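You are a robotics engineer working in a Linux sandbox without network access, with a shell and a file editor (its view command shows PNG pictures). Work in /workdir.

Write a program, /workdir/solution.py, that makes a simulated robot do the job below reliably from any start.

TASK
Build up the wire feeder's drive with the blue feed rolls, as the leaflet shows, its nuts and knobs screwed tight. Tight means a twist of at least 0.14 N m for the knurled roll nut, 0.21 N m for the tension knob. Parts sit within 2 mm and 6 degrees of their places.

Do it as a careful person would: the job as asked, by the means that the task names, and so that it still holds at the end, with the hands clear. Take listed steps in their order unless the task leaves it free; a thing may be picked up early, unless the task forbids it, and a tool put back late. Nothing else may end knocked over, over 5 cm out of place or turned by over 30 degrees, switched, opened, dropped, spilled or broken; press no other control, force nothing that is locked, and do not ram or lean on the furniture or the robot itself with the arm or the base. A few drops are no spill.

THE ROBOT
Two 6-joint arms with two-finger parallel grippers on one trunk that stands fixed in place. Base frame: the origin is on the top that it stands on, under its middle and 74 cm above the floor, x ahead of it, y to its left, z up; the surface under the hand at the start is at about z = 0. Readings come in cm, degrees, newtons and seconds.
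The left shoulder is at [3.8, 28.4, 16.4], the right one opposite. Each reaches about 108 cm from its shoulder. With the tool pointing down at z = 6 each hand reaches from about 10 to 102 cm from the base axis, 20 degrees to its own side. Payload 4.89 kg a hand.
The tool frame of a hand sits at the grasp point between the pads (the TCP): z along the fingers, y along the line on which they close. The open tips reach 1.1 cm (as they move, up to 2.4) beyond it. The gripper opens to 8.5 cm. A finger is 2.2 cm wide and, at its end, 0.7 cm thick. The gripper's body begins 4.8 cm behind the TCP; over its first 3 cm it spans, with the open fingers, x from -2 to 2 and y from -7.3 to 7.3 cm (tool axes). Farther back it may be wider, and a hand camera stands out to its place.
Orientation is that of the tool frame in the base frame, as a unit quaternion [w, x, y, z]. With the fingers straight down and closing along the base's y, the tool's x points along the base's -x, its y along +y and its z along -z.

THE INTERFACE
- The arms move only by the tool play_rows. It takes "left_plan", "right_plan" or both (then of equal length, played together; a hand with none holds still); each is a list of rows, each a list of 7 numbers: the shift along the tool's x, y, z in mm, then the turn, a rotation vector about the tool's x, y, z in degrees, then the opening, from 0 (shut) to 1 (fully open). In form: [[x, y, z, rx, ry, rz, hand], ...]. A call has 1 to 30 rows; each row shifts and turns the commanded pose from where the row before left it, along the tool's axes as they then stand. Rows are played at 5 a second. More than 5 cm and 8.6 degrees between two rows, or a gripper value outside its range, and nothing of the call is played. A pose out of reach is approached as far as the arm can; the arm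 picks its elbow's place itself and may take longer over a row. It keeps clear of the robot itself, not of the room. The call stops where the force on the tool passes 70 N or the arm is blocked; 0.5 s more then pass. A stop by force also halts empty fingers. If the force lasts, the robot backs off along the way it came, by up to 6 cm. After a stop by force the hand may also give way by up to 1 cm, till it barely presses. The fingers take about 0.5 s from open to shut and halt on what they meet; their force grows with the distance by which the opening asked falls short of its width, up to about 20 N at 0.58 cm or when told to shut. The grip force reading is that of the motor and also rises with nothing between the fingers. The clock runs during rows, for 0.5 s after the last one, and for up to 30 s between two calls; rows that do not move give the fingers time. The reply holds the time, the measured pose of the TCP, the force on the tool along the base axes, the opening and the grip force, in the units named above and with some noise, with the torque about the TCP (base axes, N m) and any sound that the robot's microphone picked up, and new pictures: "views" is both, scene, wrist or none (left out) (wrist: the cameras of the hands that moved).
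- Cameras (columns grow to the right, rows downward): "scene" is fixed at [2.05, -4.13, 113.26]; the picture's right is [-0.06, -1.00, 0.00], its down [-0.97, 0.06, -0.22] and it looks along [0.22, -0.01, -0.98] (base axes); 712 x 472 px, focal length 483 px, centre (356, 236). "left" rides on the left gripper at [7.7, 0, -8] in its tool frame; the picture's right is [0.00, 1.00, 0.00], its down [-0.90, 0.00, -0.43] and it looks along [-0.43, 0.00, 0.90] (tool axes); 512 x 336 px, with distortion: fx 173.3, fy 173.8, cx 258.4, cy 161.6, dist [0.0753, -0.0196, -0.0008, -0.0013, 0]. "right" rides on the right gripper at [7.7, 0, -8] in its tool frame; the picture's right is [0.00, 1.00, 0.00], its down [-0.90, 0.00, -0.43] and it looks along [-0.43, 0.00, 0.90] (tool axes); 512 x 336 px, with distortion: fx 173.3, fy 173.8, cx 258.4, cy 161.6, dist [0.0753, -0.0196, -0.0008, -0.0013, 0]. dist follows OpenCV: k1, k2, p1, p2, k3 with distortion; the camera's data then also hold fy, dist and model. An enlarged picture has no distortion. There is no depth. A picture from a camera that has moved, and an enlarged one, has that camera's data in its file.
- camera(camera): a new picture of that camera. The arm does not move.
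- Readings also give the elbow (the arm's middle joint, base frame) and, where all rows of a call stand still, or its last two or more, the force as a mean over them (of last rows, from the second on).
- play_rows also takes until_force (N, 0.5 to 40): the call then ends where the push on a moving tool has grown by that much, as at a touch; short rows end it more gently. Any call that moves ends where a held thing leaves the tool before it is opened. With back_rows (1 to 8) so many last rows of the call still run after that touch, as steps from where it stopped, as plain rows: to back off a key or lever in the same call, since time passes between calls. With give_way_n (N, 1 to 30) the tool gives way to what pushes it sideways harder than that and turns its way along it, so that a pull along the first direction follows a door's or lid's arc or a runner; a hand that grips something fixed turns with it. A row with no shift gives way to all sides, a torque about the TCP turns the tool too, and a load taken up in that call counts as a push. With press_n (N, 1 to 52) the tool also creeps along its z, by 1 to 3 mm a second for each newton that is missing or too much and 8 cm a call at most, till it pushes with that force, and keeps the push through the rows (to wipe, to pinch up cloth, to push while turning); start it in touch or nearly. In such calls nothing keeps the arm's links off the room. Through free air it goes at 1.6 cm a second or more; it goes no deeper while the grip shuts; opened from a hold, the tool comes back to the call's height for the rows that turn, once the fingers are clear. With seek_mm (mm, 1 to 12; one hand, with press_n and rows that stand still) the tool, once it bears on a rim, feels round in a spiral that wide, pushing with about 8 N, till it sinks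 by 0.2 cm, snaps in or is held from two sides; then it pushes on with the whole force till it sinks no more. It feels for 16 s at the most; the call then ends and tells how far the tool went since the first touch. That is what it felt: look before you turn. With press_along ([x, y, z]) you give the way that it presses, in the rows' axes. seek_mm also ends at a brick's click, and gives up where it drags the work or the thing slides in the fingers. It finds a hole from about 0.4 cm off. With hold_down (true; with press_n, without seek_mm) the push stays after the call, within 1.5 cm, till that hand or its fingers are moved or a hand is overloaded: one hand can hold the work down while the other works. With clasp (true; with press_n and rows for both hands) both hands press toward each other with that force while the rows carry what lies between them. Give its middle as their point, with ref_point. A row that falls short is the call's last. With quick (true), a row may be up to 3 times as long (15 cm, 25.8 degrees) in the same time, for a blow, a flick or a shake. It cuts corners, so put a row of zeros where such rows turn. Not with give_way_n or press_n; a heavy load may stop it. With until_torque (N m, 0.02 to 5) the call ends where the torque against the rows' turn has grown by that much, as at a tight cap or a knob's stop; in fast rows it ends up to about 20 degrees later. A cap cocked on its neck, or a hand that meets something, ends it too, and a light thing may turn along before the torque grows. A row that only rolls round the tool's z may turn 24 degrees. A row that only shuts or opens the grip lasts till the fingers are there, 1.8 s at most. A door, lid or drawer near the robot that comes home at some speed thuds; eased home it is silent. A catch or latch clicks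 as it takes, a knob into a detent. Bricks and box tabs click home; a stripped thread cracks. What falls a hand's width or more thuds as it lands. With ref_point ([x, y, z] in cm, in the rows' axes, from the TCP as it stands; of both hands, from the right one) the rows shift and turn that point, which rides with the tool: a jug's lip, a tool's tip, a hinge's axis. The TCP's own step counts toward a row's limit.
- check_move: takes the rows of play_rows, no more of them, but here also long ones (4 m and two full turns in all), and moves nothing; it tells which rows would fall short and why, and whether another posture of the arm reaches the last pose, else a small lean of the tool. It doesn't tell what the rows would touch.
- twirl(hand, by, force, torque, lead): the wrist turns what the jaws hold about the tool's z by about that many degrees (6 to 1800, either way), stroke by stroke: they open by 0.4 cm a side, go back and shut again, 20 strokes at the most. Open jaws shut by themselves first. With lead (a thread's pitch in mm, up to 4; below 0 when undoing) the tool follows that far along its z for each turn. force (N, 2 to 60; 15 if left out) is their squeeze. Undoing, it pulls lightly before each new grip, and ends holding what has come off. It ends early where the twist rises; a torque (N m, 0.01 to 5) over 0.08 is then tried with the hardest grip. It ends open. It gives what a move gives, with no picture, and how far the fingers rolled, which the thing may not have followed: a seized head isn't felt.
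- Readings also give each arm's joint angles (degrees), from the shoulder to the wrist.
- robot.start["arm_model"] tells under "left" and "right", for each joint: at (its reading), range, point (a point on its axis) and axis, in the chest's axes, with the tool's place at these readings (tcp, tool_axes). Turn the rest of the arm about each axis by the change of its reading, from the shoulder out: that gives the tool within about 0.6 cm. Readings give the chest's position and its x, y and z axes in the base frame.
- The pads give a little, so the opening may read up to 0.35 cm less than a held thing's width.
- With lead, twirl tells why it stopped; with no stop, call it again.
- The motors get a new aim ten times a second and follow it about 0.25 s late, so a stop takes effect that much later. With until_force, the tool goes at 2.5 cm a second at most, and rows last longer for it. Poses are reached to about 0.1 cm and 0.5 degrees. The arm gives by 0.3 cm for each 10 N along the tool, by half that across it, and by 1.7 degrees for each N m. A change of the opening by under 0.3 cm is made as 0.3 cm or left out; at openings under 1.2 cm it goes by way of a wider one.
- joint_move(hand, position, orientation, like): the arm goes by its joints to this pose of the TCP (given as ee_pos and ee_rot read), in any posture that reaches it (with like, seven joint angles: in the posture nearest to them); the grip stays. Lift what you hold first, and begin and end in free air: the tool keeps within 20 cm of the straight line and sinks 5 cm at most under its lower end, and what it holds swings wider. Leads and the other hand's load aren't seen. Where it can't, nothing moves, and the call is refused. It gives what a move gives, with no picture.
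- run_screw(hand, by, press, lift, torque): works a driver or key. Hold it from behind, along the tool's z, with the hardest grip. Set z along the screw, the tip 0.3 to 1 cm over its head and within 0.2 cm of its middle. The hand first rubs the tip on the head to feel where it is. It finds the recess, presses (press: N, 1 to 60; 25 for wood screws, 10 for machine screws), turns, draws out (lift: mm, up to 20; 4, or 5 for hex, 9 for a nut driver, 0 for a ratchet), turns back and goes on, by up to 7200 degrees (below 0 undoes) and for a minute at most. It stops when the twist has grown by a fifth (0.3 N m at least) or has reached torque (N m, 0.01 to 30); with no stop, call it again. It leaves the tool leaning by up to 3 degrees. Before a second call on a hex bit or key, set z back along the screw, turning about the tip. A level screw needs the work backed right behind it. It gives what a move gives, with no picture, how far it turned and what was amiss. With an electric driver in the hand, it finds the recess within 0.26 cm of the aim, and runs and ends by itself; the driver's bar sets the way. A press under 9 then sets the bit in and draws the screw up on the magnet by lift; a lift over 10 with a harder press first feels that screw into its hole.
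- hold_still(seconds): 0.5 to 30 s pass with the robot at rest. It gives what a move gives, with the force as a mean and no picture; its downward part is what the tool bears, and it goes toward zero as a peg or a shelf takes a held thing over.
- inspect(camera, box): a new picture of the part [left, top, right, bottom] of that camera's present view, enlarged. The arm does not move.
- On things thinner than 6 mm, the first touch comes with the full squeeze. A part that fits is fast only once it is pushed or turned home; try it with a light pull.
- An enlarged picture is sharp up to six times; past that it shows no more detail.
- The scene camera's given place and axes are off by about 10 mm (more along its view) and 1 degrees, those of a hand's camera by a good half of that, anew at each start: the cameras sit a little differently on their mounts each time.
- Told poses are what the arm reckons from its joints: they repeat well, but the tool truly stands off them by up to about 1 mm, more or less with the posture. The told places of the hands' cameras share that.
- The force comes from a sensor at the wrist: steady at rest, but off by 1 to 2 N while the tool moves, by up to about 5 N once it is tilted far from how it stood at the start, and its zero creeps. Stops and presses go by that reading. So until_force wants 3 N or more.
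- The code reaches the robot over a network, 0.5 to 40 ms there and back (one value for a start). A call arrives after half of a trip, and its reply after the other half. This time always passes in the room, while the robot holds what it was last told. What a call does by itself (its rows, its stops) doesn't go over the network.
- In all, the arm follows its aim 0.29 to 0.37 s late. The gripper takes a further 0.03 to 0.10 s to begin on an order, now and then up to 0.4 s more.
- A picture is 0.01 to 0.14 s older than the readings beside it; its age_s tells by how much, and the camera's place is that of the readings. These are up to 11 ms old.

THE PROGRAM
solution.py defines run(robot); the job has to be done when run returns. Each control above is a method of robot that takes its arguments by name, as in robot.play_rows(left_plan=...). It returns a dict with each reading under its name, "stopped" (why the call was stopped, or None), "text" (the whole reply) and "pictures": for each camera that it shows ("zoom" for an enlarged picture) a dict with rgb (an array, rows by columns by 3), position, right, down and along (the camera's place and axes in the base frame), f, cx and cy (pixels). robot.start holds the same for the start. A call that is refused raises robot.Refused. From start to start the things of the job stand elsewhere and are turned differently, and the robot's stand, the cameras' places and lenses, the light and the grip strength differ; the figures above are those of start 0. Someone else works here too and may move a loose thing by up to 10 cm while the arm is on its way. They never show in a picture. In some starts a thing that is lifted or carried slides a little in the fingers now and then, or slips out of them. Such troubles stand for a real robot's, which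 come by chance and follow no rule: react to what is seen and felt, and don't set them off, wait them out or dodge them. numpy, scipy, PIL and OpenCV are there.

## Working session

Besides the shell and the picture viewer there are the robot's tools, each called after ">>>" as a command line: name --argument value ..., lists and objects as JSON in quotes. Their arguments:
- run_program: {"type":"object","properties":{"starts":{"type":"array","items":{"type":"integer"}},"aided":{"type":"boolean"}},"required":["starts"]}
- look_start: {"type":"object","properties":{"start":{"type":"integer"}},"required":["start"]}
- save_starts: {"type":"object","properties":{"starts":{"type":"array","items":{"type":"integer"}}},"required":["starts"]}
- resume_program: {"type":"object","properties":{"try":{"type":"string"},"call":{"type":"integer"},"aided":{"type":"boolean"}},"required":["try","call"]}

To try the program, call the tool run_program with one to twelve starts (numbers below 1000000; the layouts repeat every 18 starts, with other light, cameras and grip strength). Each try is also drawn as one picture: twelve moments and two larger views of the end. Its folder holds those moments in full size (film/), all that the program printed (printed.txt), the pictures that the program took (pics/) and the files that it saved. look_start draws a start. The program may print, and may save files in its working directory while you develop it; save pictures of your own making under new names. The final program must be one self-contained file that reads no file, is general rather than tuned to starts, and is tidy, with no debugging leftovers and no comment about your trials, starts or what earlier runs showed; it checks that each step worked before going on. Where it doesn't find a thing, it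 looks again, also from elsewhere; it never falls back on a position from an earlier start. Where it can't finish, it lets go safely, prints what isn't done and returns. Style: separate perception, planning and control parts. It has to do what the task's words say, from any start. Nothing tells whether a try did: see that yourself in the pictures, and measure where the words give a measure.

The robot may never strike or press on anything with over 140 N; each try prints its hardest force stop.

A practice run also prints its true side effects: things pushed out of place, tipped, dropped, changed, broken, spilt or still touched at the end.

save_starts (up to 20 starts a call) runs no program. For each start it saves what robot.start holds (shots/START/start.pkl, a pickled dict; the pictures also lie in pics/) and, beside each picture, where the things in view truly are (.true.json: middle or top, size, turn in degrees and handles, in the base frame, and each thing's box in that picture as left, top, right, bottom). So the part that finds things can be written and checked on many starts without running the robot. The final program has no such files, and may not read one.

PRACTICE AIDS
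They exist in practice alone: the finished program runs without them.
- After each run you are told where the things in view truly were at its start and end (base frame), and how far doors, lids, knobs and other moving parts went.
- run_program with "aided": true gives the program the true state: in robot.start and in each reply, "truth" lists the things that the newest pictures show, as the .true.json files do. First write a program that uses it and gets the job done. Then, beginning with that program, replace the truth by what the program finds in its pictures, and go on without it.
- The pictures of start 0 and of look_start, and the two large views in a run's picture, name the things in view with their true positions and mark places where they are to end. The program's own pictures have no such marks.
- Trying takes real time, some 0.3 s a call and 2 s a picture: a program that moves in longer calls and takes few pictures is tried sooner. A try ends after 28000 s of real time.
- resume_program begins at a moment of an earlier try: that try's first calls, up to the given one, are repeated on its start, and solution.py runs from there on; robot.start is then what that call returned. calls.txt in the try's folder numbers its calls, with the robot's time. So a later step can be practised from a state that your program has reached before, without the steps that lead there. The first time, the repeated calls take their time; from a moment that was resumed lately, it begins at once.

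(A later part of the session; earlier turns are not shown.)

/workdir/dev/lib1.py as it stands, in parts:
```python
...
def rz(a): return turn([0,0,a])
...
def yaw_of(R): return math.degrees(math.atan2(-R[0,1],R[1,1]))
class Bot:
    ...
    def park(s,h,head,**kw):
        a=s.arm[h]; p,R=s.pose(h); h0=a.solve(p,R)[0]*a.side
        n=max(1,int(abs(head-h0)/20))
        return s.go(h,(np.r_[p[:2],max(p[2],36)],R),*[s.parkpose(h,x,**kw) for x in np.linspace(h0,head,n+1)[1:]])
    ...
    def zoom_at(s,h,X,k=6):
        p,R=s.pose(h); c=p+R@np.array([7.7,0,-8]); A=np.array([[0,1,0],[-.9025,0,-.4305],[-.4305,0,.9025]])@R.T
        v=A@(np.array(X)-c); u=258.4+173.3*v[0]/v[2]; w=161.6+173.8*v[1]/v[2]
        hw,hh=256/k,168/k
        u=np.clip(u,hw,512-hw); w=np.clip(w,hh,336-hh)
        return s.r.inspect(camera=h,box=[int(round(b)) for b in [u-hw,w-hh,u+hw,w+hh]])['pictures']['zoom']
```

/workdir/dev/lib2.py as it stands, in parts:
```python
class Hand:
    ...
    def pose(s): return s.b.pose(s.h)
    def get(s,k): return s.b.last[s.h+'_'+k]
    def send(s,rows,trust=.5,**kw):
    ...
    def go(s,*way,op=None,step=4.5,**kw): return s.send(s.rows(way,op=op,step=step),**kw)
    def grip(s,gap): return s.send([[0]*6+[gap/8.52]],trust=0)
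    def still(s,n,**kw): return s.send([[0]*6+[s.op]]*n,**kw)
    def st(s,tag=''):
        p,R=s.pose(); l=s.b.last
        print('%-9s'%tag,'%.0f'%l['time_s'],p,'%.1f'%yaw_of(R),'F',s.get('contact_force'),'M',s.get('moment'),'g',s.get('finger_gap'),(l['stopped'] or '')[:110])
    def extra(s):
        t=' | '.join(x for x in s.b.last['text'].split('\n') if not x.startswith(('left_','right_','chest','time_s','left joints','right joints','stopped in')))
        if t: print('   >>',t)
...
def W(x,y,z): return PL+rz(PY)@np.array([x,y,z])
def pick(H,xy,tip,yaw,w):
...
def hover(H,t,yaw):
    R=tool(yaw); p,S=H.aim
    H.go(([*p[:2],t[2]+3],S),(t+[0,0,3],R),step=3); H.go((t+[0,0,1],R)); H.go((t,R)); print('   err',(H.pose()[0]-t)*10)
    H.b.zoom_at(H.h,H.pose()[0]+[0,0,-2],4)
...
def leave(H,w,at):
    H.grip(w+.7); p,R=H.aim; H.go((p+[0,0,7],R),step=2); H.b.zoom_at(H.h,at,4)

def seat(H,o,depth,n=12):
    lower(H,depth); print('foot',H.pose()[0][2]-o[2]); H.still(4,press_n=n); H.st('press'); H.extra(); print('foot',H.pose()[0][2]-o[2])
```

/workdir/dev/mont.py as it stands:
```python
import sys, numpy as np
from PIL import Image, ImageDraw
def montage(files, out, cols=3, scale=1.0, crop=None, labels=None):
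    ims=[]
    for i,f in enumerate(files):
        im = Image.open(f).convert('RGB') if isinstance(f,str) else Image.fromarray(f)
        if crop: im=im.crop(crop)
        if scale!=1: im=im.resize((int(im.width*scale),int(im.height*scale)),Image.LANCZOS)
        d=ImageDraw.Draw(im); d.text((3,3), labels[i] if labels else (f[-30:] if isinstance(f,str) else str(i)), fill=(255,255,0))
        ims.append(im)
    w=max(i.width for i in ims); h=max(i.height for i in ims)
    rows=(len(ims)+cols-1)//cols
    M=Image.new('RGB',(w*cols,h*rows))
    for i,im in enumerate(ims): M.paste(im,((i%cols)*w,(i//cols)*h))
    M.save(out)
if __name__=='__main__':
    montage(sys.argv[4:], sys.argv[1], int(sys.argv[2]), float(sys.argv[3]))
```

>>> run_program --starts '[0,18,36,54]' --aided true

```text
start 0: the program ran to its end; ended at 184 s after 208 calls; force stops 0; side effects: none; picture: runs/016_start0/film.png
truly, at the start (base frame, cm): drive pinion middle [44.5, 15.1, 1.2], turned 15.0 degrees; brass wire guide middle [30.9, -32.5, 2.0], turned -113.0 degrees; carrier gear middle [20.3, 5.6, 1.3], turned 46.0 degrees; blue feed roll middle [52.0, 28.6, 0.7], turned 106.0 degrees; pressure arm middle [34.1, 29.8, 1.5], turned 11.0 degrees; carrier gear middle [43.7, -28.6, 1.3], turned 80.0 degrees; blue feed roll middle [29.6, -49.6, 0.7], turned -42.0 degrees; pressure arm middle [45.6, -12.0, 1.5], turned -73.0 degrees; knurled roll nut middle [25.3, 19.9, 0.9], turned -39.0 degrees; tension knob middle [16.1, 23.3, 1.3], turned 2.0 degrees; knurled roll nut middle [18.8, -4.6, 0.9], turned -111.0 degrees; tension knob middle [15.1, -18.9, 1.3], turned -85.0 degrees; feeder leaflet middle [62.2, -9.2, 13.3], turned -91.0 degrees; red feed roll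 middle [33.5, 17.5, 0.7], turned -90.0 degrees
truly, at the end (base frame, cm): drive pinion middle [44.5, 15.1, 1.2], turned 15.0 degrees; brass wire guide middle [30.9, -32.5, 2.0], turned -113.0 degrees; carrier gear middle [20.3, 5.6, 1.3], turned 46.0 degrees; blue feed roll middle [35.4, 44.2, 0.7], turned 47.0 degrees; pressure arm middle [34.1, 29.8, 1.5], turned 11.0 degrees; carrier gear middle [43.7, -28.6, 1.3], turned 80.0 degrees; pressure arm middle [45.6, -12.0, 1.5], turned -73.0 degrees; knurled roll nut middle [25.3, 19.9, 0.9], turned -39.0 degrees; tension knob middle [16.1, 23.3, 1.3], turned 2.0 degrees; knurled roll nut middle [18.8, -4.6, 0.9], turned -111.0 degrees; tension knob middle [15.1, -18.9, 1.3], turned -85.0 degrees; red feed roll middle [33.5, 17.5, 0.7], turned -90.0 degrees
1 2 dt 4.3 [54.95 29.61 11.92] [-3.05  3.69 -9.31] (0, 104.0) 0.0 stopped in row 7 (left hand): the held thing left the tool; 
   landed [51.9, 33.3, 0.7] 0
12 2 dt 4.7 [43.94 42.   11.91] [-0.04  0.   -0.6 ] (3, 105.0) 3.76 
12 3 dt 5.8 [44.02 42.03  4.44] [-8.62  2.17 -1.83] (180, 47.0) 0.0 stopped in row 3 (left hand): the held thing left the tool; 
   landed [35.4, 44.2, 0.7] 180
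cycles 13 0.1

start 18: the program ran to its end; ended at 210 s after 246 calls; force stops 0; side effects: none; picture: runs/016_start18/film.png
truly, at the start (base frame, cm): drive pinion middle [44.5, 15.1, 1.2], turned 15.0 degrees; brass wire guide middle [30.9, -32.5, 2.0], turned -113.0 degrees; carrier gear middle [20.3, 5.6, 1.3], turned 46.0 degrees; blue feed roll middle [52.0, 28.6, 0.7], turned 106.0 degrees; pressure arm middle [34.1, 29.8, 1.5], turned 11.0 degrees; carrier gear middle [43.7, -28.6, 1.3], turned 80.0 degrees; blue feed roll middle [29.6, -49.6, 0.7], turned -42.0 degrees; pressure arm middle [45.6, -12.0, 1.5], turned -73.0 degrees; knurled roll nut middle [25.3, 19.9, 0.9], turned -39.0 degrees; tension knob middle [16.1, 23.3, 1.3], turned 2.0 degrees; knurled roll nut middle [18.8, -4.6, 0.9], turned -111.0 degrees; tension knob middle [15.1, -18.9, 1.3], turned -85.0 degrees; feeder leaflet middle [62.2, -9.2, 13.3], turned -91.0 degrees; red feed roll middle [33.5, 17.5, 0.7], turned -90.0 degrees; red feed roll middle [33.5, -37.5, 0.7], turned -90.0 degrees
truly, at the end (base frame, cm): drive pinion middle [44.5, 15.1, 1.2], turned 15.0 degrees; brass wire guide middle [30.9, -32.5, 2.0], turned -113.0 degrees; carrier gear middle [20.3, 5.6, 1.3], turned 46.0 degrees; blue feed roll middle [58.0, 26.0, 0.7], turned 105.0 degrees; pressure arm middle [34.1, 29.8, 1.5], turned 11.0 degrees; carrier gear middle [43.7, -28.6, 1.3], turned 80.0 degrees; pressure arm middle [45.6, -12.0, 1.5], turned -73.0 degrees; knurled roll nut middle [25.3, 19.9, 0.9], turned -39.0 degrees; tension knob middle [16.1, 23.3, 1.3], turned 2.0 degrees; knurled roll nut middle [18.8, -4.6, 0.9], turned -111.0 degrees; tension knob middle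 [15.1, -18.9, 1.3], turned -85.0 degrees; red feed roll middle [33.5, 17.5, 0.7], turned -90.0 degrees; feeder leaflet middle [62.2, -9.2, 13.3], turned -91.0 degrees
6 1 dt 2.6 [57.96 25.91 11.96] [-0.56  8.99 -9.25] (3, 113.0) 0.0 stopped in row 3 (left hand): the held thing left the tool; 
   landed [57.4, 34.9, 0.7] 0
11 1 dt 2.3 [44.04 41.97 12.04] [-0.04 -0.27 -9.43] (0, 102.0) 0.0 stopped in row 3 (left hand): the held thing left the tool; 
   landed [44.0, 41.7, 0.7] 0
12 1 dt 2.4 [43.99 41.73 12.03] [ 0.01 -0.13 -9.42] (0, 106.0) 0.0 stopped in row 3 (left hand): the held thing left the tool; 
   landed [44.0, 41.6, 0.7] 0
cycles 16 0.0

start 36: the program ran to its end; ended at 227 s after 246 calls; force stops 0; side effects: none; picture: runs/016_start36/film.png
truly, at the start (base frame, cm): drive pinion middle [44.5, 15.1, 1.2], turned 15.0 degrees; brass wire guide middle [30.9, -32.5, 2.0], turned -113.0 degrees; carrier gear middle [20.3, 5.6, 1.3], turned 46.0 degrees; blue feed roll middle [52.0, 28.6, 0.7], turned 106.0 degrees; pressure arm middle [34.1, 29.8, 1.5], turned 11.0 degrees; carrier gear middle [43.7, -28.6, 1.3], turned 80.0 degrees; blue feed roll middle [29.6, -49.6, 0.7], turned -42.0 degrees; pressure arm middle [45.6, -12.0, 1.5], turned -73.0 degrees; knurled roll nut middle [25.3, 19.9, 0.9], turned -39.0 degrees; tension knob middle [16.1, 23.3, 1.3], turned 2.0 degrees; knurled roll nut middle [18.8, -4.6, 0.9], turned -111.0 degrees; tension knob middle [15.1, -18.9, 1.3], turned -85.0 degrees; feeder leaflet middle [62.2, -9.2, 13.3], turned -91.0 degrees; red feed roll middle [33.5, 17.5, 0.7], turned -90.0 degrees; red feed roll middle [33.5, -37.5, 0.7], turned -90.0 degrees
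truly, at the end (base frame, cm): drive pinion middle [44.5, 15.1, 1.2], turned 15.0 degrees; brass wire guide middle [30.9, -32.5, 2.0], turned -113.0 degrees; carrier gear middle [20.3, 5.6, 1.3], turned 46.0 degrees; blue feed roll middle [58.0, 26.0, 0.7], turned 105.0 degrees; pressure arm middle [34.1, 29.8, 1.5], turned 11.0 degrees; carrier gear middle [43.7, -28.6, 1.3], turned 80.0 degrees; pressure arm middle [45.6, -12.0, 1.5], turned -73.0 degrees; knurled roll nut middle [25.3, 19.9, 0.9], turned -39.0 degrees; tension knob middle [16.1, 23.3, 1.3], turned 2.0 degrees; knurled roll nut middle [18.8, -4.6, 0.9], turned -111.0 degrees; tension knob middle [15.1, -18.9, 1.3], turned -85.0 degrees; red feed roll middle [33.5, 17.5, 0.7], turned -90.0 degrees; feeder leaflet middle [62.2, -9.2, 13.3], turned -91.0 degrees
4 2 dt 4.8 [46.32 39.35 11.95] [ 3.98 -3.45 -9.34] (0, 105.0) 0.0 stopped in row 7 (left hand): the held thing left the tool; 
   landed [50.3, 35.9, 0.7] 0
5 0 dt 1.6 [50.27 35.84  4.65] [ 0.73 -0.34 -2.04] (0, 97.0) 0.0 stopped in row 3 (left hand): the held thing left the tool; 
   landed [51.0, 35.5, 0.7] 0
7 2 dt 4.3 [53.17 31.62 12.01] [-2.87  3.28 -9.4 ] (0, 111.0) 0.0 stopped in row 6 (left hand): the held thing left the tool; 
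   landed [50.3, 34.9, 0.7] 0
13 2 dt 4.8 [57.96 25.99 11.97] [-2.16  3.81 -9.36] (0, 104.0) 0.0 stopped in row 8 (left hand): the held thing left the tool; 
   landed [55.8, 29.8, 0.7] 0
cycles 16 0.1

start 54: the program ran to its end; ended at 227 s after 255 calls; force stops 0; side effects: none; picture: runs/016_start54/film.png
truly, at the start (base frame, cm): drive pinion middle [44.5, 15.1, 1.2], turned 15.0 degrees; brass wire guide middle [30.9, -32.5, 2.0], turned -113.0 degrees; carrier gear middle [20.3, 5.6, 1.3], turned 46.0 degrees; blue feed roll middle [52.0, 28.6, 0.7], turned 106.0 degrees; pressure arm middle [34.1, 29.8, 1.5], turned 11.0 degrees; carrier gear middle [43.7, -28.6, 1.3], turned 80.0 degrees; blue feed roll middle [29.6, -49.6, 0.7], turned -42.0 degrees; pressure arm middle [45.6, -12.0, 1.5], turned -73.0 degrees; knurled roll nut middle [25.3, 19.9, 0.9], turned -39.0 degrees; tension knob middle [16.1, 23.3, 1.3], turned 2.0 degrees; knurled roll nut middle [18.8, -4.6, 0.9], turned -111.0 degrees; tension knob middle [15.1, -18.9, 1.3], turned -85.0 degrees; feeder leaflet middle [62.2, -9.2, 13.3], turned -91.0 degrees; red feed roll middle [33.5, 17.5, 0.7], turned -90.0 degrees; red feed roll middle [33.5, -37.5, 0.7], turned -90.0 degrees
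truly, at the end (base frame, cm): drive pinion middle [44.5, 15.1, 1.2], turned 15.0 degrees; brass wire guide middle [30.9, -32.5, 2.0], turned -113.0 degrees; carrier gear middle [20.3, 5.6, 1.3], turned 46.0 degrees; blue feed roll middle [58.0, 26.0, 0.7], turned 105.0 degrees; pressure arm middle [34.1, 29.8, 1.5], turned 11.0 degrees; carrier gear middle [43.7, -28.6, 1.3], turned 80.0 degrees; pressure arm middle [45.6, -12.0, 1.5], turned -73.0 degrees; knurled roll nut middle [25.3, 19.9, 0.9], turned -39.0 degrees; tension knob middle [16.1, 23.3, 1.3], turned 2.0 degrees; knurled roll nut middle [18.8, -4.6, 0.9], turned -111.0 degrees; tension knob middle [15.1, -18.9, 1.3], turned -85.0 degrees; red feed roll middle [33.5, 17.5, 0.7], turned -90.0 degrees; feeder leaflet middle [62.2, -9.2, 13.3], turned -91.0 degrees
9 0 dt 1.2 [44.11 41.99  4.63] [-0.11 -0.09 -2.02] (0, 106.0) 3.36 
9 1 dt 1.8 [44.13 41.99  4.93] [-0.13 -0.09 -2.32] (0, 106.0) 0.0 stopped in row 1 (left hand): the held thing left the tool; 
   landed [44.0, 41.9, 0.7] 0
cycles 16 0.0
```

```bash
cd /workdir
cat > dev/e7.py <<'EOF'
def run(robot):
    b=Bot(robot); H=Hand(b,'right'); H.op=0; H.extra(); print(b.last['text'][-200:])
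    p0=H.pose()[0]
    for i in range(10):
        z=H.pose()[0][2]
        try: ok=H.send([[0,0,0,0,0,20,0]]*14,until_torque=.08,press_n=3)
        except robot.Refused as e: print(e); ok=H.send([[0,0,20/360,0,0,20,0]]*14,until_torque=.08)
        H.st('turn'); H.extra()
        if not ok: break
        H.grip(3.1); H.send([[0,0,0,0,0,-20,H.op]]*14); p,R=H.aim; H.go(([*p0[:2],p[2]],R)); H.grip(0)
    for i in range(12):
        H.still(3,trust=0); H.st('still'); H.extra(); H.send([[0,0,0,0,0,1.5,0]],trust=0)
    print([ (t['centre'],t['yaw']) for t in robot.camera(camera='right')['truth'] if 'nut' in t['name'] or 'guide' in t['name']])
EOF
cat dev/lib1.py dev/lib2.py dev/e7.py > solution.py; tail -1 runs/015_start0/calls.txt
```

```text
159 195.6 s inspect
```

>>> resume_program --try "runs/015_start0" --call 158 --aided true

```text
start 0: the program ran to its end; ended at 332 s after 75 calls; force stops 0; side effects: none; picture: runs/017_start0/film.png
truly, at the start (base frame, cm): drive pinion middle [44.5, 15.1, 1.2], turned 15.0 degrees; brass wire guide middle [30.9, -32.5, 2.0], turned -113.0 degrees; carrier gear middle [20.3, 5.6, 1.3], turned 46.0 degrees; blue feed roll middle [52.0, 28.6, 0.7], turned 106.0 degrees; pressure arm middle [34.1, 29.8, 1.5], turned 11.0 degrees; carrier gear middle [43.7, -28.6, 1.3], turned 80.0 degrees; blue feed roll middle [29.6, -49.6, 0.7], turned -42.0 degrees; pressure arm middle [45.6, -12.0, 1.5], turned -73.0 degrees; knurled roll nut middle [25.3, 19.9, 0.9], turned -39.0 degrees; tension knob middle [16.1, 23.3, 1.3], turned 2.0 degrees; knurled roll nut middle [18.8, -4.6, 0.9], turned -111.0 degrees; tension knob middle [15.1, -18.9, 1.3], turned -85.0 degrees; feeder leaflet middle [62.2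, -9.2, 13.3], turned -91.0 degrees; red feed roll middle [33.5, 17.5, 0.7], turned -90.0 degrees
truly, at the end (base frame, cm): drive pinion middle [26.5, -10.0, 6.2], turned 30.0 degrees; brass wire guide middle [31.0, -10.0, 7.0], turned -90.0 degrees; carrier gear middle [29.0, -6.6, 6.3], turned 49.0 degrees; blue feed roll middle [19.4, -12.2, 0.7], turned -11.0 degrees; pressure arm middle [34.1, 29.8, 1.5], turned 11.0 degrees; carrier gear middle [29.0, -13.4, 6.3], turned 72.0 degrees; blue feed roll middle [16.8, -3.8, 0.7], turned 46.0 degrees; pressure arm middle [45.6, -12.0, 1.5], turned -73.0 degrees; knurled roll nut middle [25.3, 19.9, 0.9], turned -39.0 degrees; tension knob middle [16.1, 23.3, 1.3], turned 2.0 degrees; knurled roll nut middle [16.5, -9.2, 0.9], turned -70.0 degrees; tension knob middle [15.1, -18.9, 1.3], turned -85.0 degrees; red feed roll middle [33.5, 17.5, 0.7], turned -90.0 degrees; red feed roll middle [33.5, -37.5, 0.7], turned -90.0 degrees; feeder leaflet middle [62.2, -9.2, 13.3], turned -91.0 degrees
.2]
right_elbow: [6.1, -40.8, 58.92]
right joints allow a turn about the tool's z of: [330.0, -10.0]
chest position: [0.0, -0.01, 16.39]
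chest axes: [[1.0, 0.0, 0.0], [0.0, 1.0, 0.0], [0.0, 0.0, 1.0]]
turn      205 [23.03 -3.1   7.41] -70.2 F [0.9, -0.2, 1.9] M [-0.06, 0.1, 0.03] g 0.0 
turn      215 [22.99 -3.17  7.39] -70.3 F [0.4, 0.7, 3.5] M [-0.01, -0.04, 0.04] g 0.0 
turn      227 [23.01 -3.2   7.39] -70.3 F [1.3, 0.6, 3.5] M [-0.02, 0.05, 0.04] g 0.0 
turn      237 [23.02 -3.16  7.39] -70.2 F [0.8, 1.7, 3.1] M [0.03, -0.01, 0.02] g 0.0 
turn      247 [23.03 -3.21  7.39] -70.0 F [1.2, 1.9, 2.9] M [-0.03, 0.04, 0.03] g 0.0 
turn      258 [23.   -3.15  7.4 ] -70.2 F [1.9, 1.3, 3.0] M [-0.1, 0.05, 0.04] g 0.0 
turn      270 [23.02 -3.15  7.37] -70.4 F [-0.7, 0.6, 3.3] M [-0.09, -0.05, 0.01] g 0.0 
turn      280 [23.02 -3.19  7.37] -70.3 F [1.7, 1.5, 3.5] M [-0.14, 0.07, 0.03] g 0.0 
turn      291 [23.04 -3.13  7.38] -70.3 F [0.9, 1.4, 3.3] M [-0.06, 0.02, 0.03] g 0.0 
turn      301 [23.02 -3.18  7.38] -70.5 F [1.1, 0.4, 3.5] M [0.04, -0.02, 0.04] g 0.0 
still     309 [22.93 -3.21  7.38] -150.1 F [-0.5, -1.5, 5.4] M [-0.15, 0.1, -0.01] g 0.0 
still     311 [22.93 -3.19  7.38] -151.3 F [0.4, -0.1, 2.9] M [-0.06, 0.07, 0.01] g 0.0 
still     313 [22.95 -3.17  7.38] -152.8 F [0.6, -0.7, 3.9] M [-0.07, 0.07, 0.01] g 0.0 
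still     315 [22.95 -3.14  7.38] -154.2 F [0.7, 0.1, 3.6] M [-0.09, 0.1, 0.01] g 0.0 
still     317 [22.94 -3.09  7.38] -155.7 F [-0.4, -0.5, 3.5] M [-0.01, -0.04, 0.01] g 0.0 
still     319 [22.94 -3.1   7.38] -157.3 F [0.3, 2.0, 3.0] M [0.01, 0.02, 0.01] g 0.0 
still     321 [22.94 -3.12  7.38] -158.6 F [0.0, 1.8, 3.1] M [-0.04, 0.0, 0.01] g 0.0 
still     323 [22.93 -3.08  7.38] -160.4 F [-0.2, 0.5, 4.0] M [-0.05, -0.01, 0.02] g 0.0 
still     325 [22.93 -3.11  7.39] -161.9 F [-0.2, 2.4, 3.3] M [-0.05, -0.06, 0.03] g 0.0 
still     327 [22.93 -3.11  7.39] -163.4 F [0.6, -0.6, 4.1] M [-0.07, 0.06, 0.0] g 0.0 
still     329 [22.95 -3.09  7.39] -164.8 F [-1.5, -0.1, 4.3] M [0.01, 0.11, 0.01] g 0.0 
still     331 [22.95 -3.11  7.39] -166.2 F [0.1, 1.8, 2.7] M [0.01, 0.01, 0.04] g 0.0 
[([31.0, -10.0, 7.0], -90.0), ([25.3, 19.9, 0.9], -39.0), ([16.5, -9.2, 0.9], -70.0)]
```

```bash
cd /workdir
sed -i 's/\]\]\*14/]]*11/g; s/range(10)/range(12)/; s/; H.extra(); print(b.last\[.text.\]\[-200:\])//' dev/e7.py; cat dev/lib1.py dev/lib2.py dev/e7.py > solution.py
```

```text
(no output)
```

>>> resume_program --try "runs/013_start0" --call 149 --aided true

```text
start 0: the program ran to its end; ended at 245 s after 41 calls; force stops 0; side effects: wf nut1 is still touched; picture: runs/018_start0/film.png
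truly, at the start (base frame, cm): drive pinion middle [44.5, 15.1, 1.2], turned 15.0 degrees; brass wire guide middle [30.9, -32.5, 2.0], turned -113.0 degrees; carrier gear middle [20.3, 5.6, 1.3], turned 46.0 degrees; blue feed roll middle [52.0, 28.6, 0.7], turned 106.0 degrees; pressure arm middle [34.1, 29.8, 1.5], turned 11.0 degrees; carrier gear middle [43.7, -28.6, 1.3], turned 80.0 degrees; blue feed roll middle [29.6, -49.6, 0.7], turned -42.0 degrees; pressure arm middle [45.6, -12.0, 1.5], turned -73.0 degrees; knurled roll nut middle [25.3, 19.9, 0.9], turned -39.0 degrees; tension knob middle [16.1, 23.3, 1.3], turned 2.0 degrees; knurled roll nut middle [18.8, -4.6, 0.9], turned -111.0 degrees; tension knob middle [15.1, -18.9, 1.3], turned -85.0 degrees; feeder leaflet middle [62.2, -9.2, 13.3], turned -91.0 degrees; red feed roll middle [33.5, 17.5, 0.7], turned -90.0 degrees
truly, at the end (base frame, cm): drive pinion middle [26.5, -10.0, 6.2], turned 30.0 degrees; brass wire guide middle [29.0, -10.0, 7.0], turned -83.0 degrees; carrier gear middle [29.0, -6.6, 6.3], turned 49.0 degrees; blue feed roll middle [29.0, -6.6, 6.9], turned 16.0 degrees; pressure arm middle [34.1, 29.8, 1.5], turned 11.0 degrees; carrier gear middle [29.0, -13.4, 6.3], turned 73.0 degrees; blue feed roll middle [29.1, -13.4, 6.9], turned 46.0 degrees; pressure arm middle [45.6, -12.0, 1.5], turned -73.0 degrees; knurled roll nut middle [25.3, 19.9, 0.9], turned -39.0 degrees; tension knob middle [16.1, 23.3, 1.3], turned 2.0 degrees; knurled roll nut middle [29.0, -13.4, 9.0], turned -78.0 degrees; tension knob middle [15.1, -18.9, 1.3], turned -85.0 degrees; red feed roll middle [33.5, -37.5, 0.7], turned -90.0 degrees; red feed roll middle [33.5, 17.5, 0.7], turned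 -90.0 degrees; feeder leaflet middle [62.2, -9.2, 13.3], turned -91.0 degrees; short cross tube middle [6.5, 99.5, 2.0], turned 0.0 degrees
turn      192 [ 29.11 -13.27  11.1 ] -129.4 F [1.0, 9.8, 3.2] M [0.01, 0.04, 0.01] g 2.52 
turn      202 [ 29.04 -13.35  10.9 ] -129.8 F [-0.5, 10.6, 4.9] M [-0.04, 0.13, 0.01] g 2.52 
turn      212 [ 29.12 -13.27  10.68] -129.4 F [4.6, 16.8, 4.0] M [0.19, -0.06, 0.01] g 2.52 
turn      220 [ 28.61 -13.3   10.45] -15.6 F [-0.5, 1.2, -0.5] M [-0.02, -0.09, -0.02] g 2.52 stopped in row 6 (right hand): the torque grew by the amount asked; the commanded pose is now the measured one
still     221 [ 28.61 -13.3   10.45] -15.5 F [-0.3, 0.2, -0.4] M [-0.05, -0.04, -0.02] g 2.52 
still     224 [ 28.61 -13.29  10.45] -16.9 F [-0.3, 0.4, -0.6] M [-0.05, -0.03, 0.0] g 2.52 
still     226 [ 28.61 -13.27  10.45] -18.5 F [0.2, 0.2, 0.5] M [0.05, 0.0, 0.02] g 2.52 
still     228 [ 28.61 -13.26  10.45] -19.9 F [0.8, 0.6, -0.5] M [-0.02, 0.08, 0.03] g 2.52 
still     230 [ 28.62 -13.25  10.45] -21.4 F [0.6, 1.1, -0.1] M [-0.09, 0.05, 0.03] g 2.52 
still     232 [ 28.62 -13.25  10.45] -23.0 F [1.1, 4.1, 0.3] M [0.11, 0.11, 0.02] g 2.52 
still     234 [ 28.61 -13.24  10.44] -24.4 F [0.8, 5.3, -0.4] M [-0.07, 0.05, 0.03] g 2.52 
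still     236 [ 28.62 -13.24  10.44] -25.9 F [1.1, 5.1, -0.5] M [-0.01, 0.09, 0.02] g 2.52 
still     238 [ 28.62 -13.22  10.44] -27.3 F [1.4, 4.4, -1.0] M [0.14, 0.16, 0.01] g 2.52 
still     240 [ 28.62 -13.21  10.45] -28.9 F [0.9, 4.4, -1.1] M [0.15, 0.12, 0.0] g 2.52 
still     242 [ 28.63 -13.21  10.45] -30.3 F [0.7, 4.1, -1.5] M [0.11, 0.06, 0.04] g 2.52 
still     244 [ 28.64 -13.17  10.45] -31.9 F [0.8, 5.3, -0.3] M [0.03, 0.14, -0.01] g 2.52 
[([29.0, -10.0, 7.0], -83.0), ([25.3, 19.9, 0.9], -39.0), ([29.0, -13.4, 9.0], -78.0)]
```

```bash
cd /workdir; cat > dev/e7.py <<'EOF'
def T(b,*names): print([(t['name'][:6],t['centre'],t['yaw'],t['tilt']) for t in b.r.camera(camera='left')['truth'] if any(n in t['name'] for n in names) and t['centre'][2]>4])
def screw(H,tq):
    for i in range(5):
        H.b.last=H.b.r.twirl(hand=H.h,by=1080,torque=tq,lead=1.0,force=15); H.st('twirl'); H.extra(); T(H.b,'nut','guide','knob')
        if H.b.last['stopped']: break
    H.aim=H.pose(); H.op=H.get('finger_gap')/8.52; p,R=H.aim; H.go((p+[0,0,7],R),step=2)
def run(robot):
    b=Bot(robot); b.park('right',150); H=Hand(b,'left')
    o=pick(H,(30.9,-32.5),2.0,-113,1.2); hover(H,W(2,0,6.1+.4+o[2]),PY-90); seat(H,o,2); leave(H,1.2,W(2,0,7))
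    o=pick(H,(25.3,19.9),.4,0,2.6); hover(H,W(0,3.4,8.45+.3+o[2]),PY); seat(H,o,2,5); screw(H,.22)
    c=np.array([34.1,29.8,0])+rz(11)@[0,1.7,0]
    o=pick(H,(c+rz(11)@[2.65,0,0])[:2],.8,11,2.0); hover(H,W(6.5,-3.4-2.65,8.85+.4+o[2]),PY-90); seat(H,o,4.8); leave(H,2,W(6.5,-3.4,8)); T(b,'arm')
    o=pick(H,(16.1,23.3),.8,2,2.9); hover(H,W(6.5,-5.6,8.85+.4+o[2]),PY); seat(H,o,2,5); screw(H,.3)
    b.zoom_at('left',W(4,0,8),3)
EOF
cat dev/lib1.py dev/lib2.py dev/e7.py > solution.py
```

```text
(no output)
```

>>> resume_program --try "runs/012_start0" --call 80 --aided true

```text
start 0: the program ran to its end; ended at 348 s after 84 calls; force stops 0; side effects: none; picture: runs/019_start0/film.png
truly, at the start (base frame, cm): drive pinion middle [44.5, 15.1, 1.2], turned 15.0 degrees; brass wire guide middle [30.9, -32.5, 2.0], turned -113.0 degrees; carrier gear middle [20.3, 5.6, 1.3], turned 46.0 degrees; blue feed roll middle [52.0, 28.6, 0.7], turned 106.0 degrees; pressure arm middle [34.1, 29.8, 1.5], turned 11.0 degrees; carrier gear middle [43.7, -28.6, 1.3], turned 80.0 degrees; blue feed roll middle [29.6, -49.6, 0.7], turned -42.0 degrees; pressure arm middle [45.6, -12.0, 1.5], turned -73.0 degrees; knurled roll nut middle [25.3, 19.9, 0.9], turned -39.0 degrees; tension knob middle [16.1, 23.3, 1.3], turned 2.0 degrees; knurled roll nut middle [18.8, -4.6, 0.9], turned -111.0 degrees; tension knob middle [15.1, -18.9, 1.3], turned -85.0 degrees; feeder leaflet middle [62.2, -9.2, 13.3], turned -91.0 degrees; red feed roll middle [33.5, 17.5, 0.7], turned -90.0 degrees
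truly, at the end (base frame, cm): drive pinion middle [26.5, -10.0, 6.2], turned 30.0 degrees; brass wire guide middle [31.0, -10.0, 7.0], turned -90.0 degrees; carrier gear middle [29.0, -6.6, 6.3], turned 49.0 degrees; blue feed roll middle [52.0, 28.6, 0.7], turned 106.0 degrees; pressure arm middle [33.8, -13.4, 6.5], turned -90.0 degrees; carrier gear middle [29.0, -13.4, 6.3], turned 72.0 degrees; blue feed roll middle [29.6, -49.6, 0.7], turned -42.0 degrees; pressure arm middle [45.6, -12.0, 1.5], turned -73.0 degrees; knurled roll nut middle [29.0, -6.6, 8.6], turned -30.0 degrees; tension knob middle [16.1, 23.3, 1.3], turned 2.0 degrees; knurled roll nut middle [18.8, -4.6, 0.9], turned -111.0 degrees; tension knob middle [15.1, -18.9, 1.3], turned -85.0 degrees; feeder leaflet middle [62.2, -9.2, 13.3], turned -91.0 degrees; red feed roll middle [33.5, -37.5, 0.7], turned -90.0 degrees; red feed roll middle [33.5, 17.5, 0.7], turned -90.0 degrees
 reach, approached as far as the arm can: row 2 (row 2: the arm would meet the robot's body; short by 0.8 cm and 0.0 degrees)
left hand would fall short: row 1 (row 1: the arm would meet the robot's body; short by 7.5 cm and 0.0 degrees; no clear posture reaches the last pose from here; it does with the tool turned by [10.0, 11.0, 0.0] degrees about the base axes)
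off       330 [16.03 23.34 10.75] 2.2 F [-1.4, -0.3, 1.1] M [0.06, -0.21, 0.01] g 4.28 
   >> left hand out of reach, approached as far as the arm can: row 1 (row 1: the arm would meet the robot's body; short by 4.3 cm and 0.0 degrees)
left hand would fall short: row 1 (row 1: the arm would meet the robot's body; short by 7.5 cm and 0.0 degrees; no clear posture reaches the last pose from here; it does with the tool turned by [10.0, 11.0, 0.0] degrees about the base axes)
off       331 [16.03 23.34 10.75] 2.2 F [-1.4, -0.2, 0.9] M [0.04, -0.21, 0.01] g 4.28 
   >> left hand out of reach, approached as far as the arm can: row 1 (row 1: the arm would meet the robot's body; short by 4.3 cm and 0.0 degrees)
left hand would fall short: row 1 (row 1: the arm would meet the robot's body; short by 7.5 cm and 0.0 degrees; no clear posture reaches the last pose from here; it does with the tool turned by [10.0, 11.0, 0.0] degrees about the base axes)
off       332 [16.03 23.34 10.75] 2.2 F [-1.3, -0.3, 0.9] M [0.06, -0.2, 0.02] g 4.28 
   >> left hand out of reach, approached as far as the arm can: row 1 (row 1: the arm would meet the robot's body; short by 3.8 cm and 0.0 degrees)
left hand would fall short: row 1 (row 1: the arm would meet the robot's body; short by 7.5 cm and 0.0 degrees; no clear posture reaches the last pose from here; it does with the tool turned by [10.0, 11.0, 0.0] degrees about the base axes)
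gripped   333 [16.03 23.34 10.75] 2.2 F [-1.4, -0.2, 0.9] M [0.05, -0.2, 0.01] g 0.0 
lifted    335 [16.08 23.35 15.96] 2.2 F [-1.3, -0.8, 0.0] M [0.13, -0.2, 0.0] g 0.0 
   err [ 0.13 -0.33  3.2 ]
 down     343 [ 35.5  -15.69  18.36] 0.2 F [-1.2, 0.1, 0.4] M [-0.02, -0.18, 0.02] g 0.0 
foot 7.609999999999999
press     345 [ 35.51 -15.69  17.59] 0.2 F [-1.4, 0.0, 0.7] M [0.01, -0.21, 0.01] g 0.0 
foot 6.84
twirl     347 [ 35.51 -15.69  17.61] 0.2 F [-1.3, 0.0, 0.4] M [0.0, -0.19, 0.01] g 0.0 the jaws are shut, and hold nothing
   >> fingers rolled: 0.0 | strokes: 0 | stopped: the jaws are shut, and hold nothing
[('brass ', [31.0, -10.0, 7.0], -90.0, 0), ('knurle', [29.0, -6.6, 8.6], -30.0, 0)]
```

```bash
cd /workdir; head -n 34 runs/019_start0/printed.txt | cut -c1-200 | grep -v "every row"; sed -n 80,164p runs/019_start0/calls.txt | tr '\n' ';' | sed 's/ s play_rows//g'; python3 dev/mont.py out/a.png 4 0.9 runs/019_start0/pics/*zoom.png
```

```text
gripped   106 [ 30.82 -32.46   4.48] -113.1 F [-1.7, -1.2, 0.5] M [0.17, -0.19, 0.01] g 1.21 
lifted    109 [ 30.89 -32.5   14.5 ] -113.1 F [-1.5, -0.3, -1.2] M [0.04, -0.22, -0.01] g 1.21 
   err [-0.5 -1.   0.5]
 down     114 [ 31.03 -10.13  10.58] -89.7 F [-1.3, -1.2, 1.0] M [0.1, -0.21, 0.02] g 1.21 stopped in row 6 (left hand): the force on the tool changed by as much as was asked; the commanded pose now l
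foot 6.1
press     116 [ 31.04 -10.12  10.57] -89.7 F [-2.6, -1.6, 9.7] M [0.09, -0.13, 0.02] g 1.21 
foot 6.09
off       123 [25.29 20.02  5.79] -0.1 F [-1.1, -0.6, 0.2] M [0.08, -0.18, 0.01] g 3.96 
gripped   126 [25.31 19.89  2.81] -0.1 F [-1.9, -1.0, 0.4] M [0.15, -0.28, 0.02] g 2.57 
lifted    129 [25.24 19.92 12.9 ] 0.3 F [-1.6, -0.8, -0.7] M [0.11, -0.22, -0.02] g 2.57 
   err [0.2  0.76 0.  ]
 down     135 [29.   -6.63 11.15] -0.1 F [-1.3, -0.8, 0.1] M [0.13, -0.18, 0.01] g 2.57 stopped in row 4 (left hand): the force on the tool changed by as much as was asked; the commanded pose now li
foot 8.34
press     136 [29.   -6.63 11.15] -0.1 F [-2.0, 0.1, 5.1] M [0.19, -0.15, 0.01] g 2.57 
foot 8.34
twirl     198 [29.04 -6.6  10.88] -179.7 F [-1.9, -0.5, -0.1] M [0.06, -0.28, 0.0] g 3.88 
   >> fingers rolled: 1080.0 | strokes: 7
[('brass ', [31.0, -10.0, 7.0], -91.0, 0), ('knurle', [29.0, -6.6, 8.9], -41.0, 0)]
twirl     260 [28.98 -6.62 10.67] 160.5 F [-0.9, 0.0, 0.1] M [0.0, -0.13, 0.01] g 3.84 
   >> fingers rolled: 920.0 | strokes: 6
[('brass ', [31.0, -10.0, 7.0], -90.0, 0), ('knurle', [29.0, -6.6, 8.6], 116.0, 0)]
twirl     296 [28.98 -6.62 11.23] -126.6 F [-1.7, -0.6, -0.5] M [0.09, -0.26, 0.01] g 8.52 the twist at the wrist rose to the torque asked for
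   >> fingers rolled: 135.0 | strokes: 3 | stopped: the twist at the wrist rose to the torque asked for
[('brass ', [31.0, -10.0, 7.0], -90.0, 0), ('knurle', [29.0, -6.6, 8.6], -30.0, 0)]
gripped   306 [36.38 31.94  3.31] 10.9 F [-1.0, -1.2, 0.1] M [0.15, -0.09, 0.02] g 2.01 
lifted    309 [36.38 31.97 13.29] 10.9 F [-1.2, 0.0, -2.1] M [0.03, -0.22, -0.01] g 2.01 
   err [0.12 0.37 0.7 ]
 down     320 [ 35.53 -16.12   8.31] -89.8 F [-1.2, -1.0, -1.9] M [0.1, -0.18, 0.02] g 2.01 stopped in row 24 (left hand): the force on the tool changed by as much as was asked; the commanded pose now
foot 5.0
press     322 [ 35.54 -16.13   8.3 ] -89.8 F [-3.1, 1.9, 8.8] M [0.16, -0.12, 0.01] g 2.01 
foot 4.99
[('pressu', [33.8, -13.4, 6.5], -90.0, 0)]
off       329 [16.01 23.34 10.73] 2.2 F [-1.6, -0.1, 1.0] M [0.03, -0.23, 0.01] g 4.28 
80 94.3 s inspect;81 97.6;82 101.4;83 102.6;84 103.5;85 104.3;86 105.1;87 106.1;88 106.1 s inspect;89 107.3;90 108.6;91 111.0;92 111.8;93 112.6;94 112.6 s inspect;95 114.3;96 115.8;97 117.2;98 118.6;99 118.6 s inspect;100 121.8;101 123.0;102 123.1 s check_move;103 123.9;104 124.7;105 125.5;106 126.5;107 126.5 s inspect;108 127.8;109 129.0;110 131.6;111 132.4;112 133.2;113 133.2 s inspect;114 134.6;115 136.0;116 198.1 s twirl;117 198.1 s camera;118 259.8 s twirl;119 259.8 s camera;120 296.0 s twirl;121 296.0 s camera;122 297.4;123 301.8;124 303.0;125 303.9;126 304.7;127 305.5;128 306.5;129 306.5 s inspect;130 307.7;131 308.9;132 313.2;133 314.0;134 314.8;135 314.8 s inspect;136 320.3;137 321.8;138 323.6;139 325.0;140 325.0 s inspect;141 325.0 s camera;142 328.3;143 329.3;144 329.3 s check_move;145 330.1;146 330.1 s check_move;147 330.9;148 330.9 s check_move;149 331.8;150 331.8 s check_move;151 332.8;152 332.8 s inspect;153 333.6;154 334.6;155 338.9;156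 339.7;157 340.5;158 340.5 s inspect;159 343.1;160 344.6;161 346.7 s twirl;162 346.7 s camera;163 348.1;164 348.1 s inspect;
```

View /workdir/out/a.png

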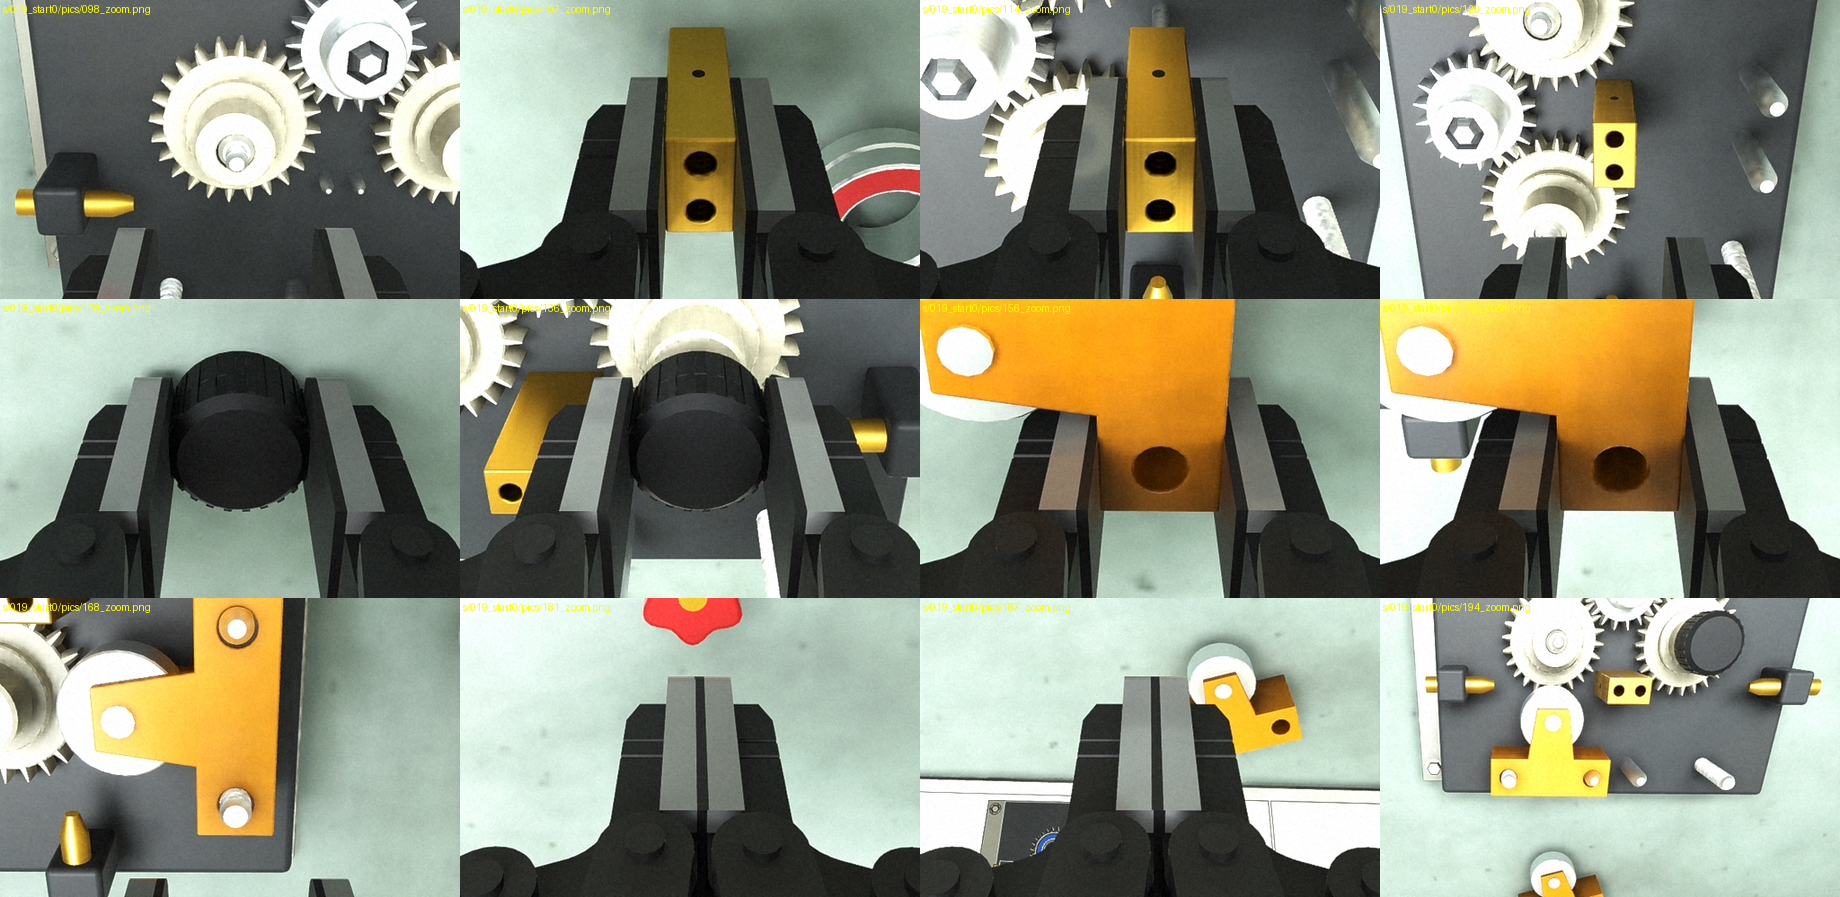

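```bash
cd /workdir
cat > dev/e7.py <<'EOF'
def T(b,*names): print([(t['name'][:6],t['centre'],t['yaw'],t['tilt']) for t in b.r.camera(camera='left')['truth'] if any(n in t['name'] for n in names) and t['centre'][2]>4])
def screw(H,c,w,y0,y1,pitch):
    p,R=H.pose(); z=p[2]; H.aim=(p-[0,0,.15],R); y=yaw_of(R); total=0
    for i in range(14):
        n=int((y-y1)/12)
        ok=H.send([[0,0,pitch*12/360,0,0,12,0]]*n,until_torque=.08,trust=0); d=(y-yaw_of(H.pose()[1]))%360; total+=d; z-=pitch*d/3600; H.st('turn %d'%total)
        if not ok: break
        if i==0:
            H.go((np.r_[c[:2],z+.15],H.aim[1]),trust=0); H.still(3,trust=0); H.st('pull'); H.go((np.r_[c[:2],z],H.aim[1]),trust=0)
        H.grip(w+.6); m=int((y0-y1)/20); H.send([[0,0,0,0,0,-20,H.op]]*m,trust=0); H.go((np.r_[c[:2],z],H.aim[1])); H.grip(0); y=yaw_of(H.pose()[1])
        if i%3==0: T(H.b,'nut','knob')
    for i in range(12):
        H.still(3,trust=0); print('%.1f'%yaw_of(H.pose()[1]),H.get('moment')[2],end='; '); H.extra(); H.send([[0,0,0,0,0,3,0]],trust=0)
    print(); H.grip(w+.6); T(H.b,'nut','guide','knob'); p,R=H.aim; H.go((p+[0,0,7],R),step=2)
def run(robot):
    b=Bot(robot); H=Hand(b,'left'); H.op=0
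    screw(H,W(0,3.4,0),2.6,90,-150,1.0)
    c=np.array([34.1,29.8,0])+rz(11)@[0,1.7,0]
    o=pick(H,(c+rz(11)@[2.65,0,0])[:2],.8,11,2.0); hover(H,W(6.5,-3.4-2.65,8.85+.4+o[2]),PY-90); seat(H,o,4.8); leave(H,2,W(6.5,-3.4,8)); T(b,'arm')
    o=pick(H,(15.1,-18.9),.8,-85,2.9); hover(H,W(6.5,-5.6,8.85+.4+o[2]),PY+90); seat(H,o,2,5); screw(H,W(6.5,-5.6,0),2.9,90,-150,1.0)
    b.zoom_at('left',W(4,0,8),3)
EOF
cat dev/lib1.py dev/lib2.py dev/e7.py > solution.py
```

```text
(no output)
```

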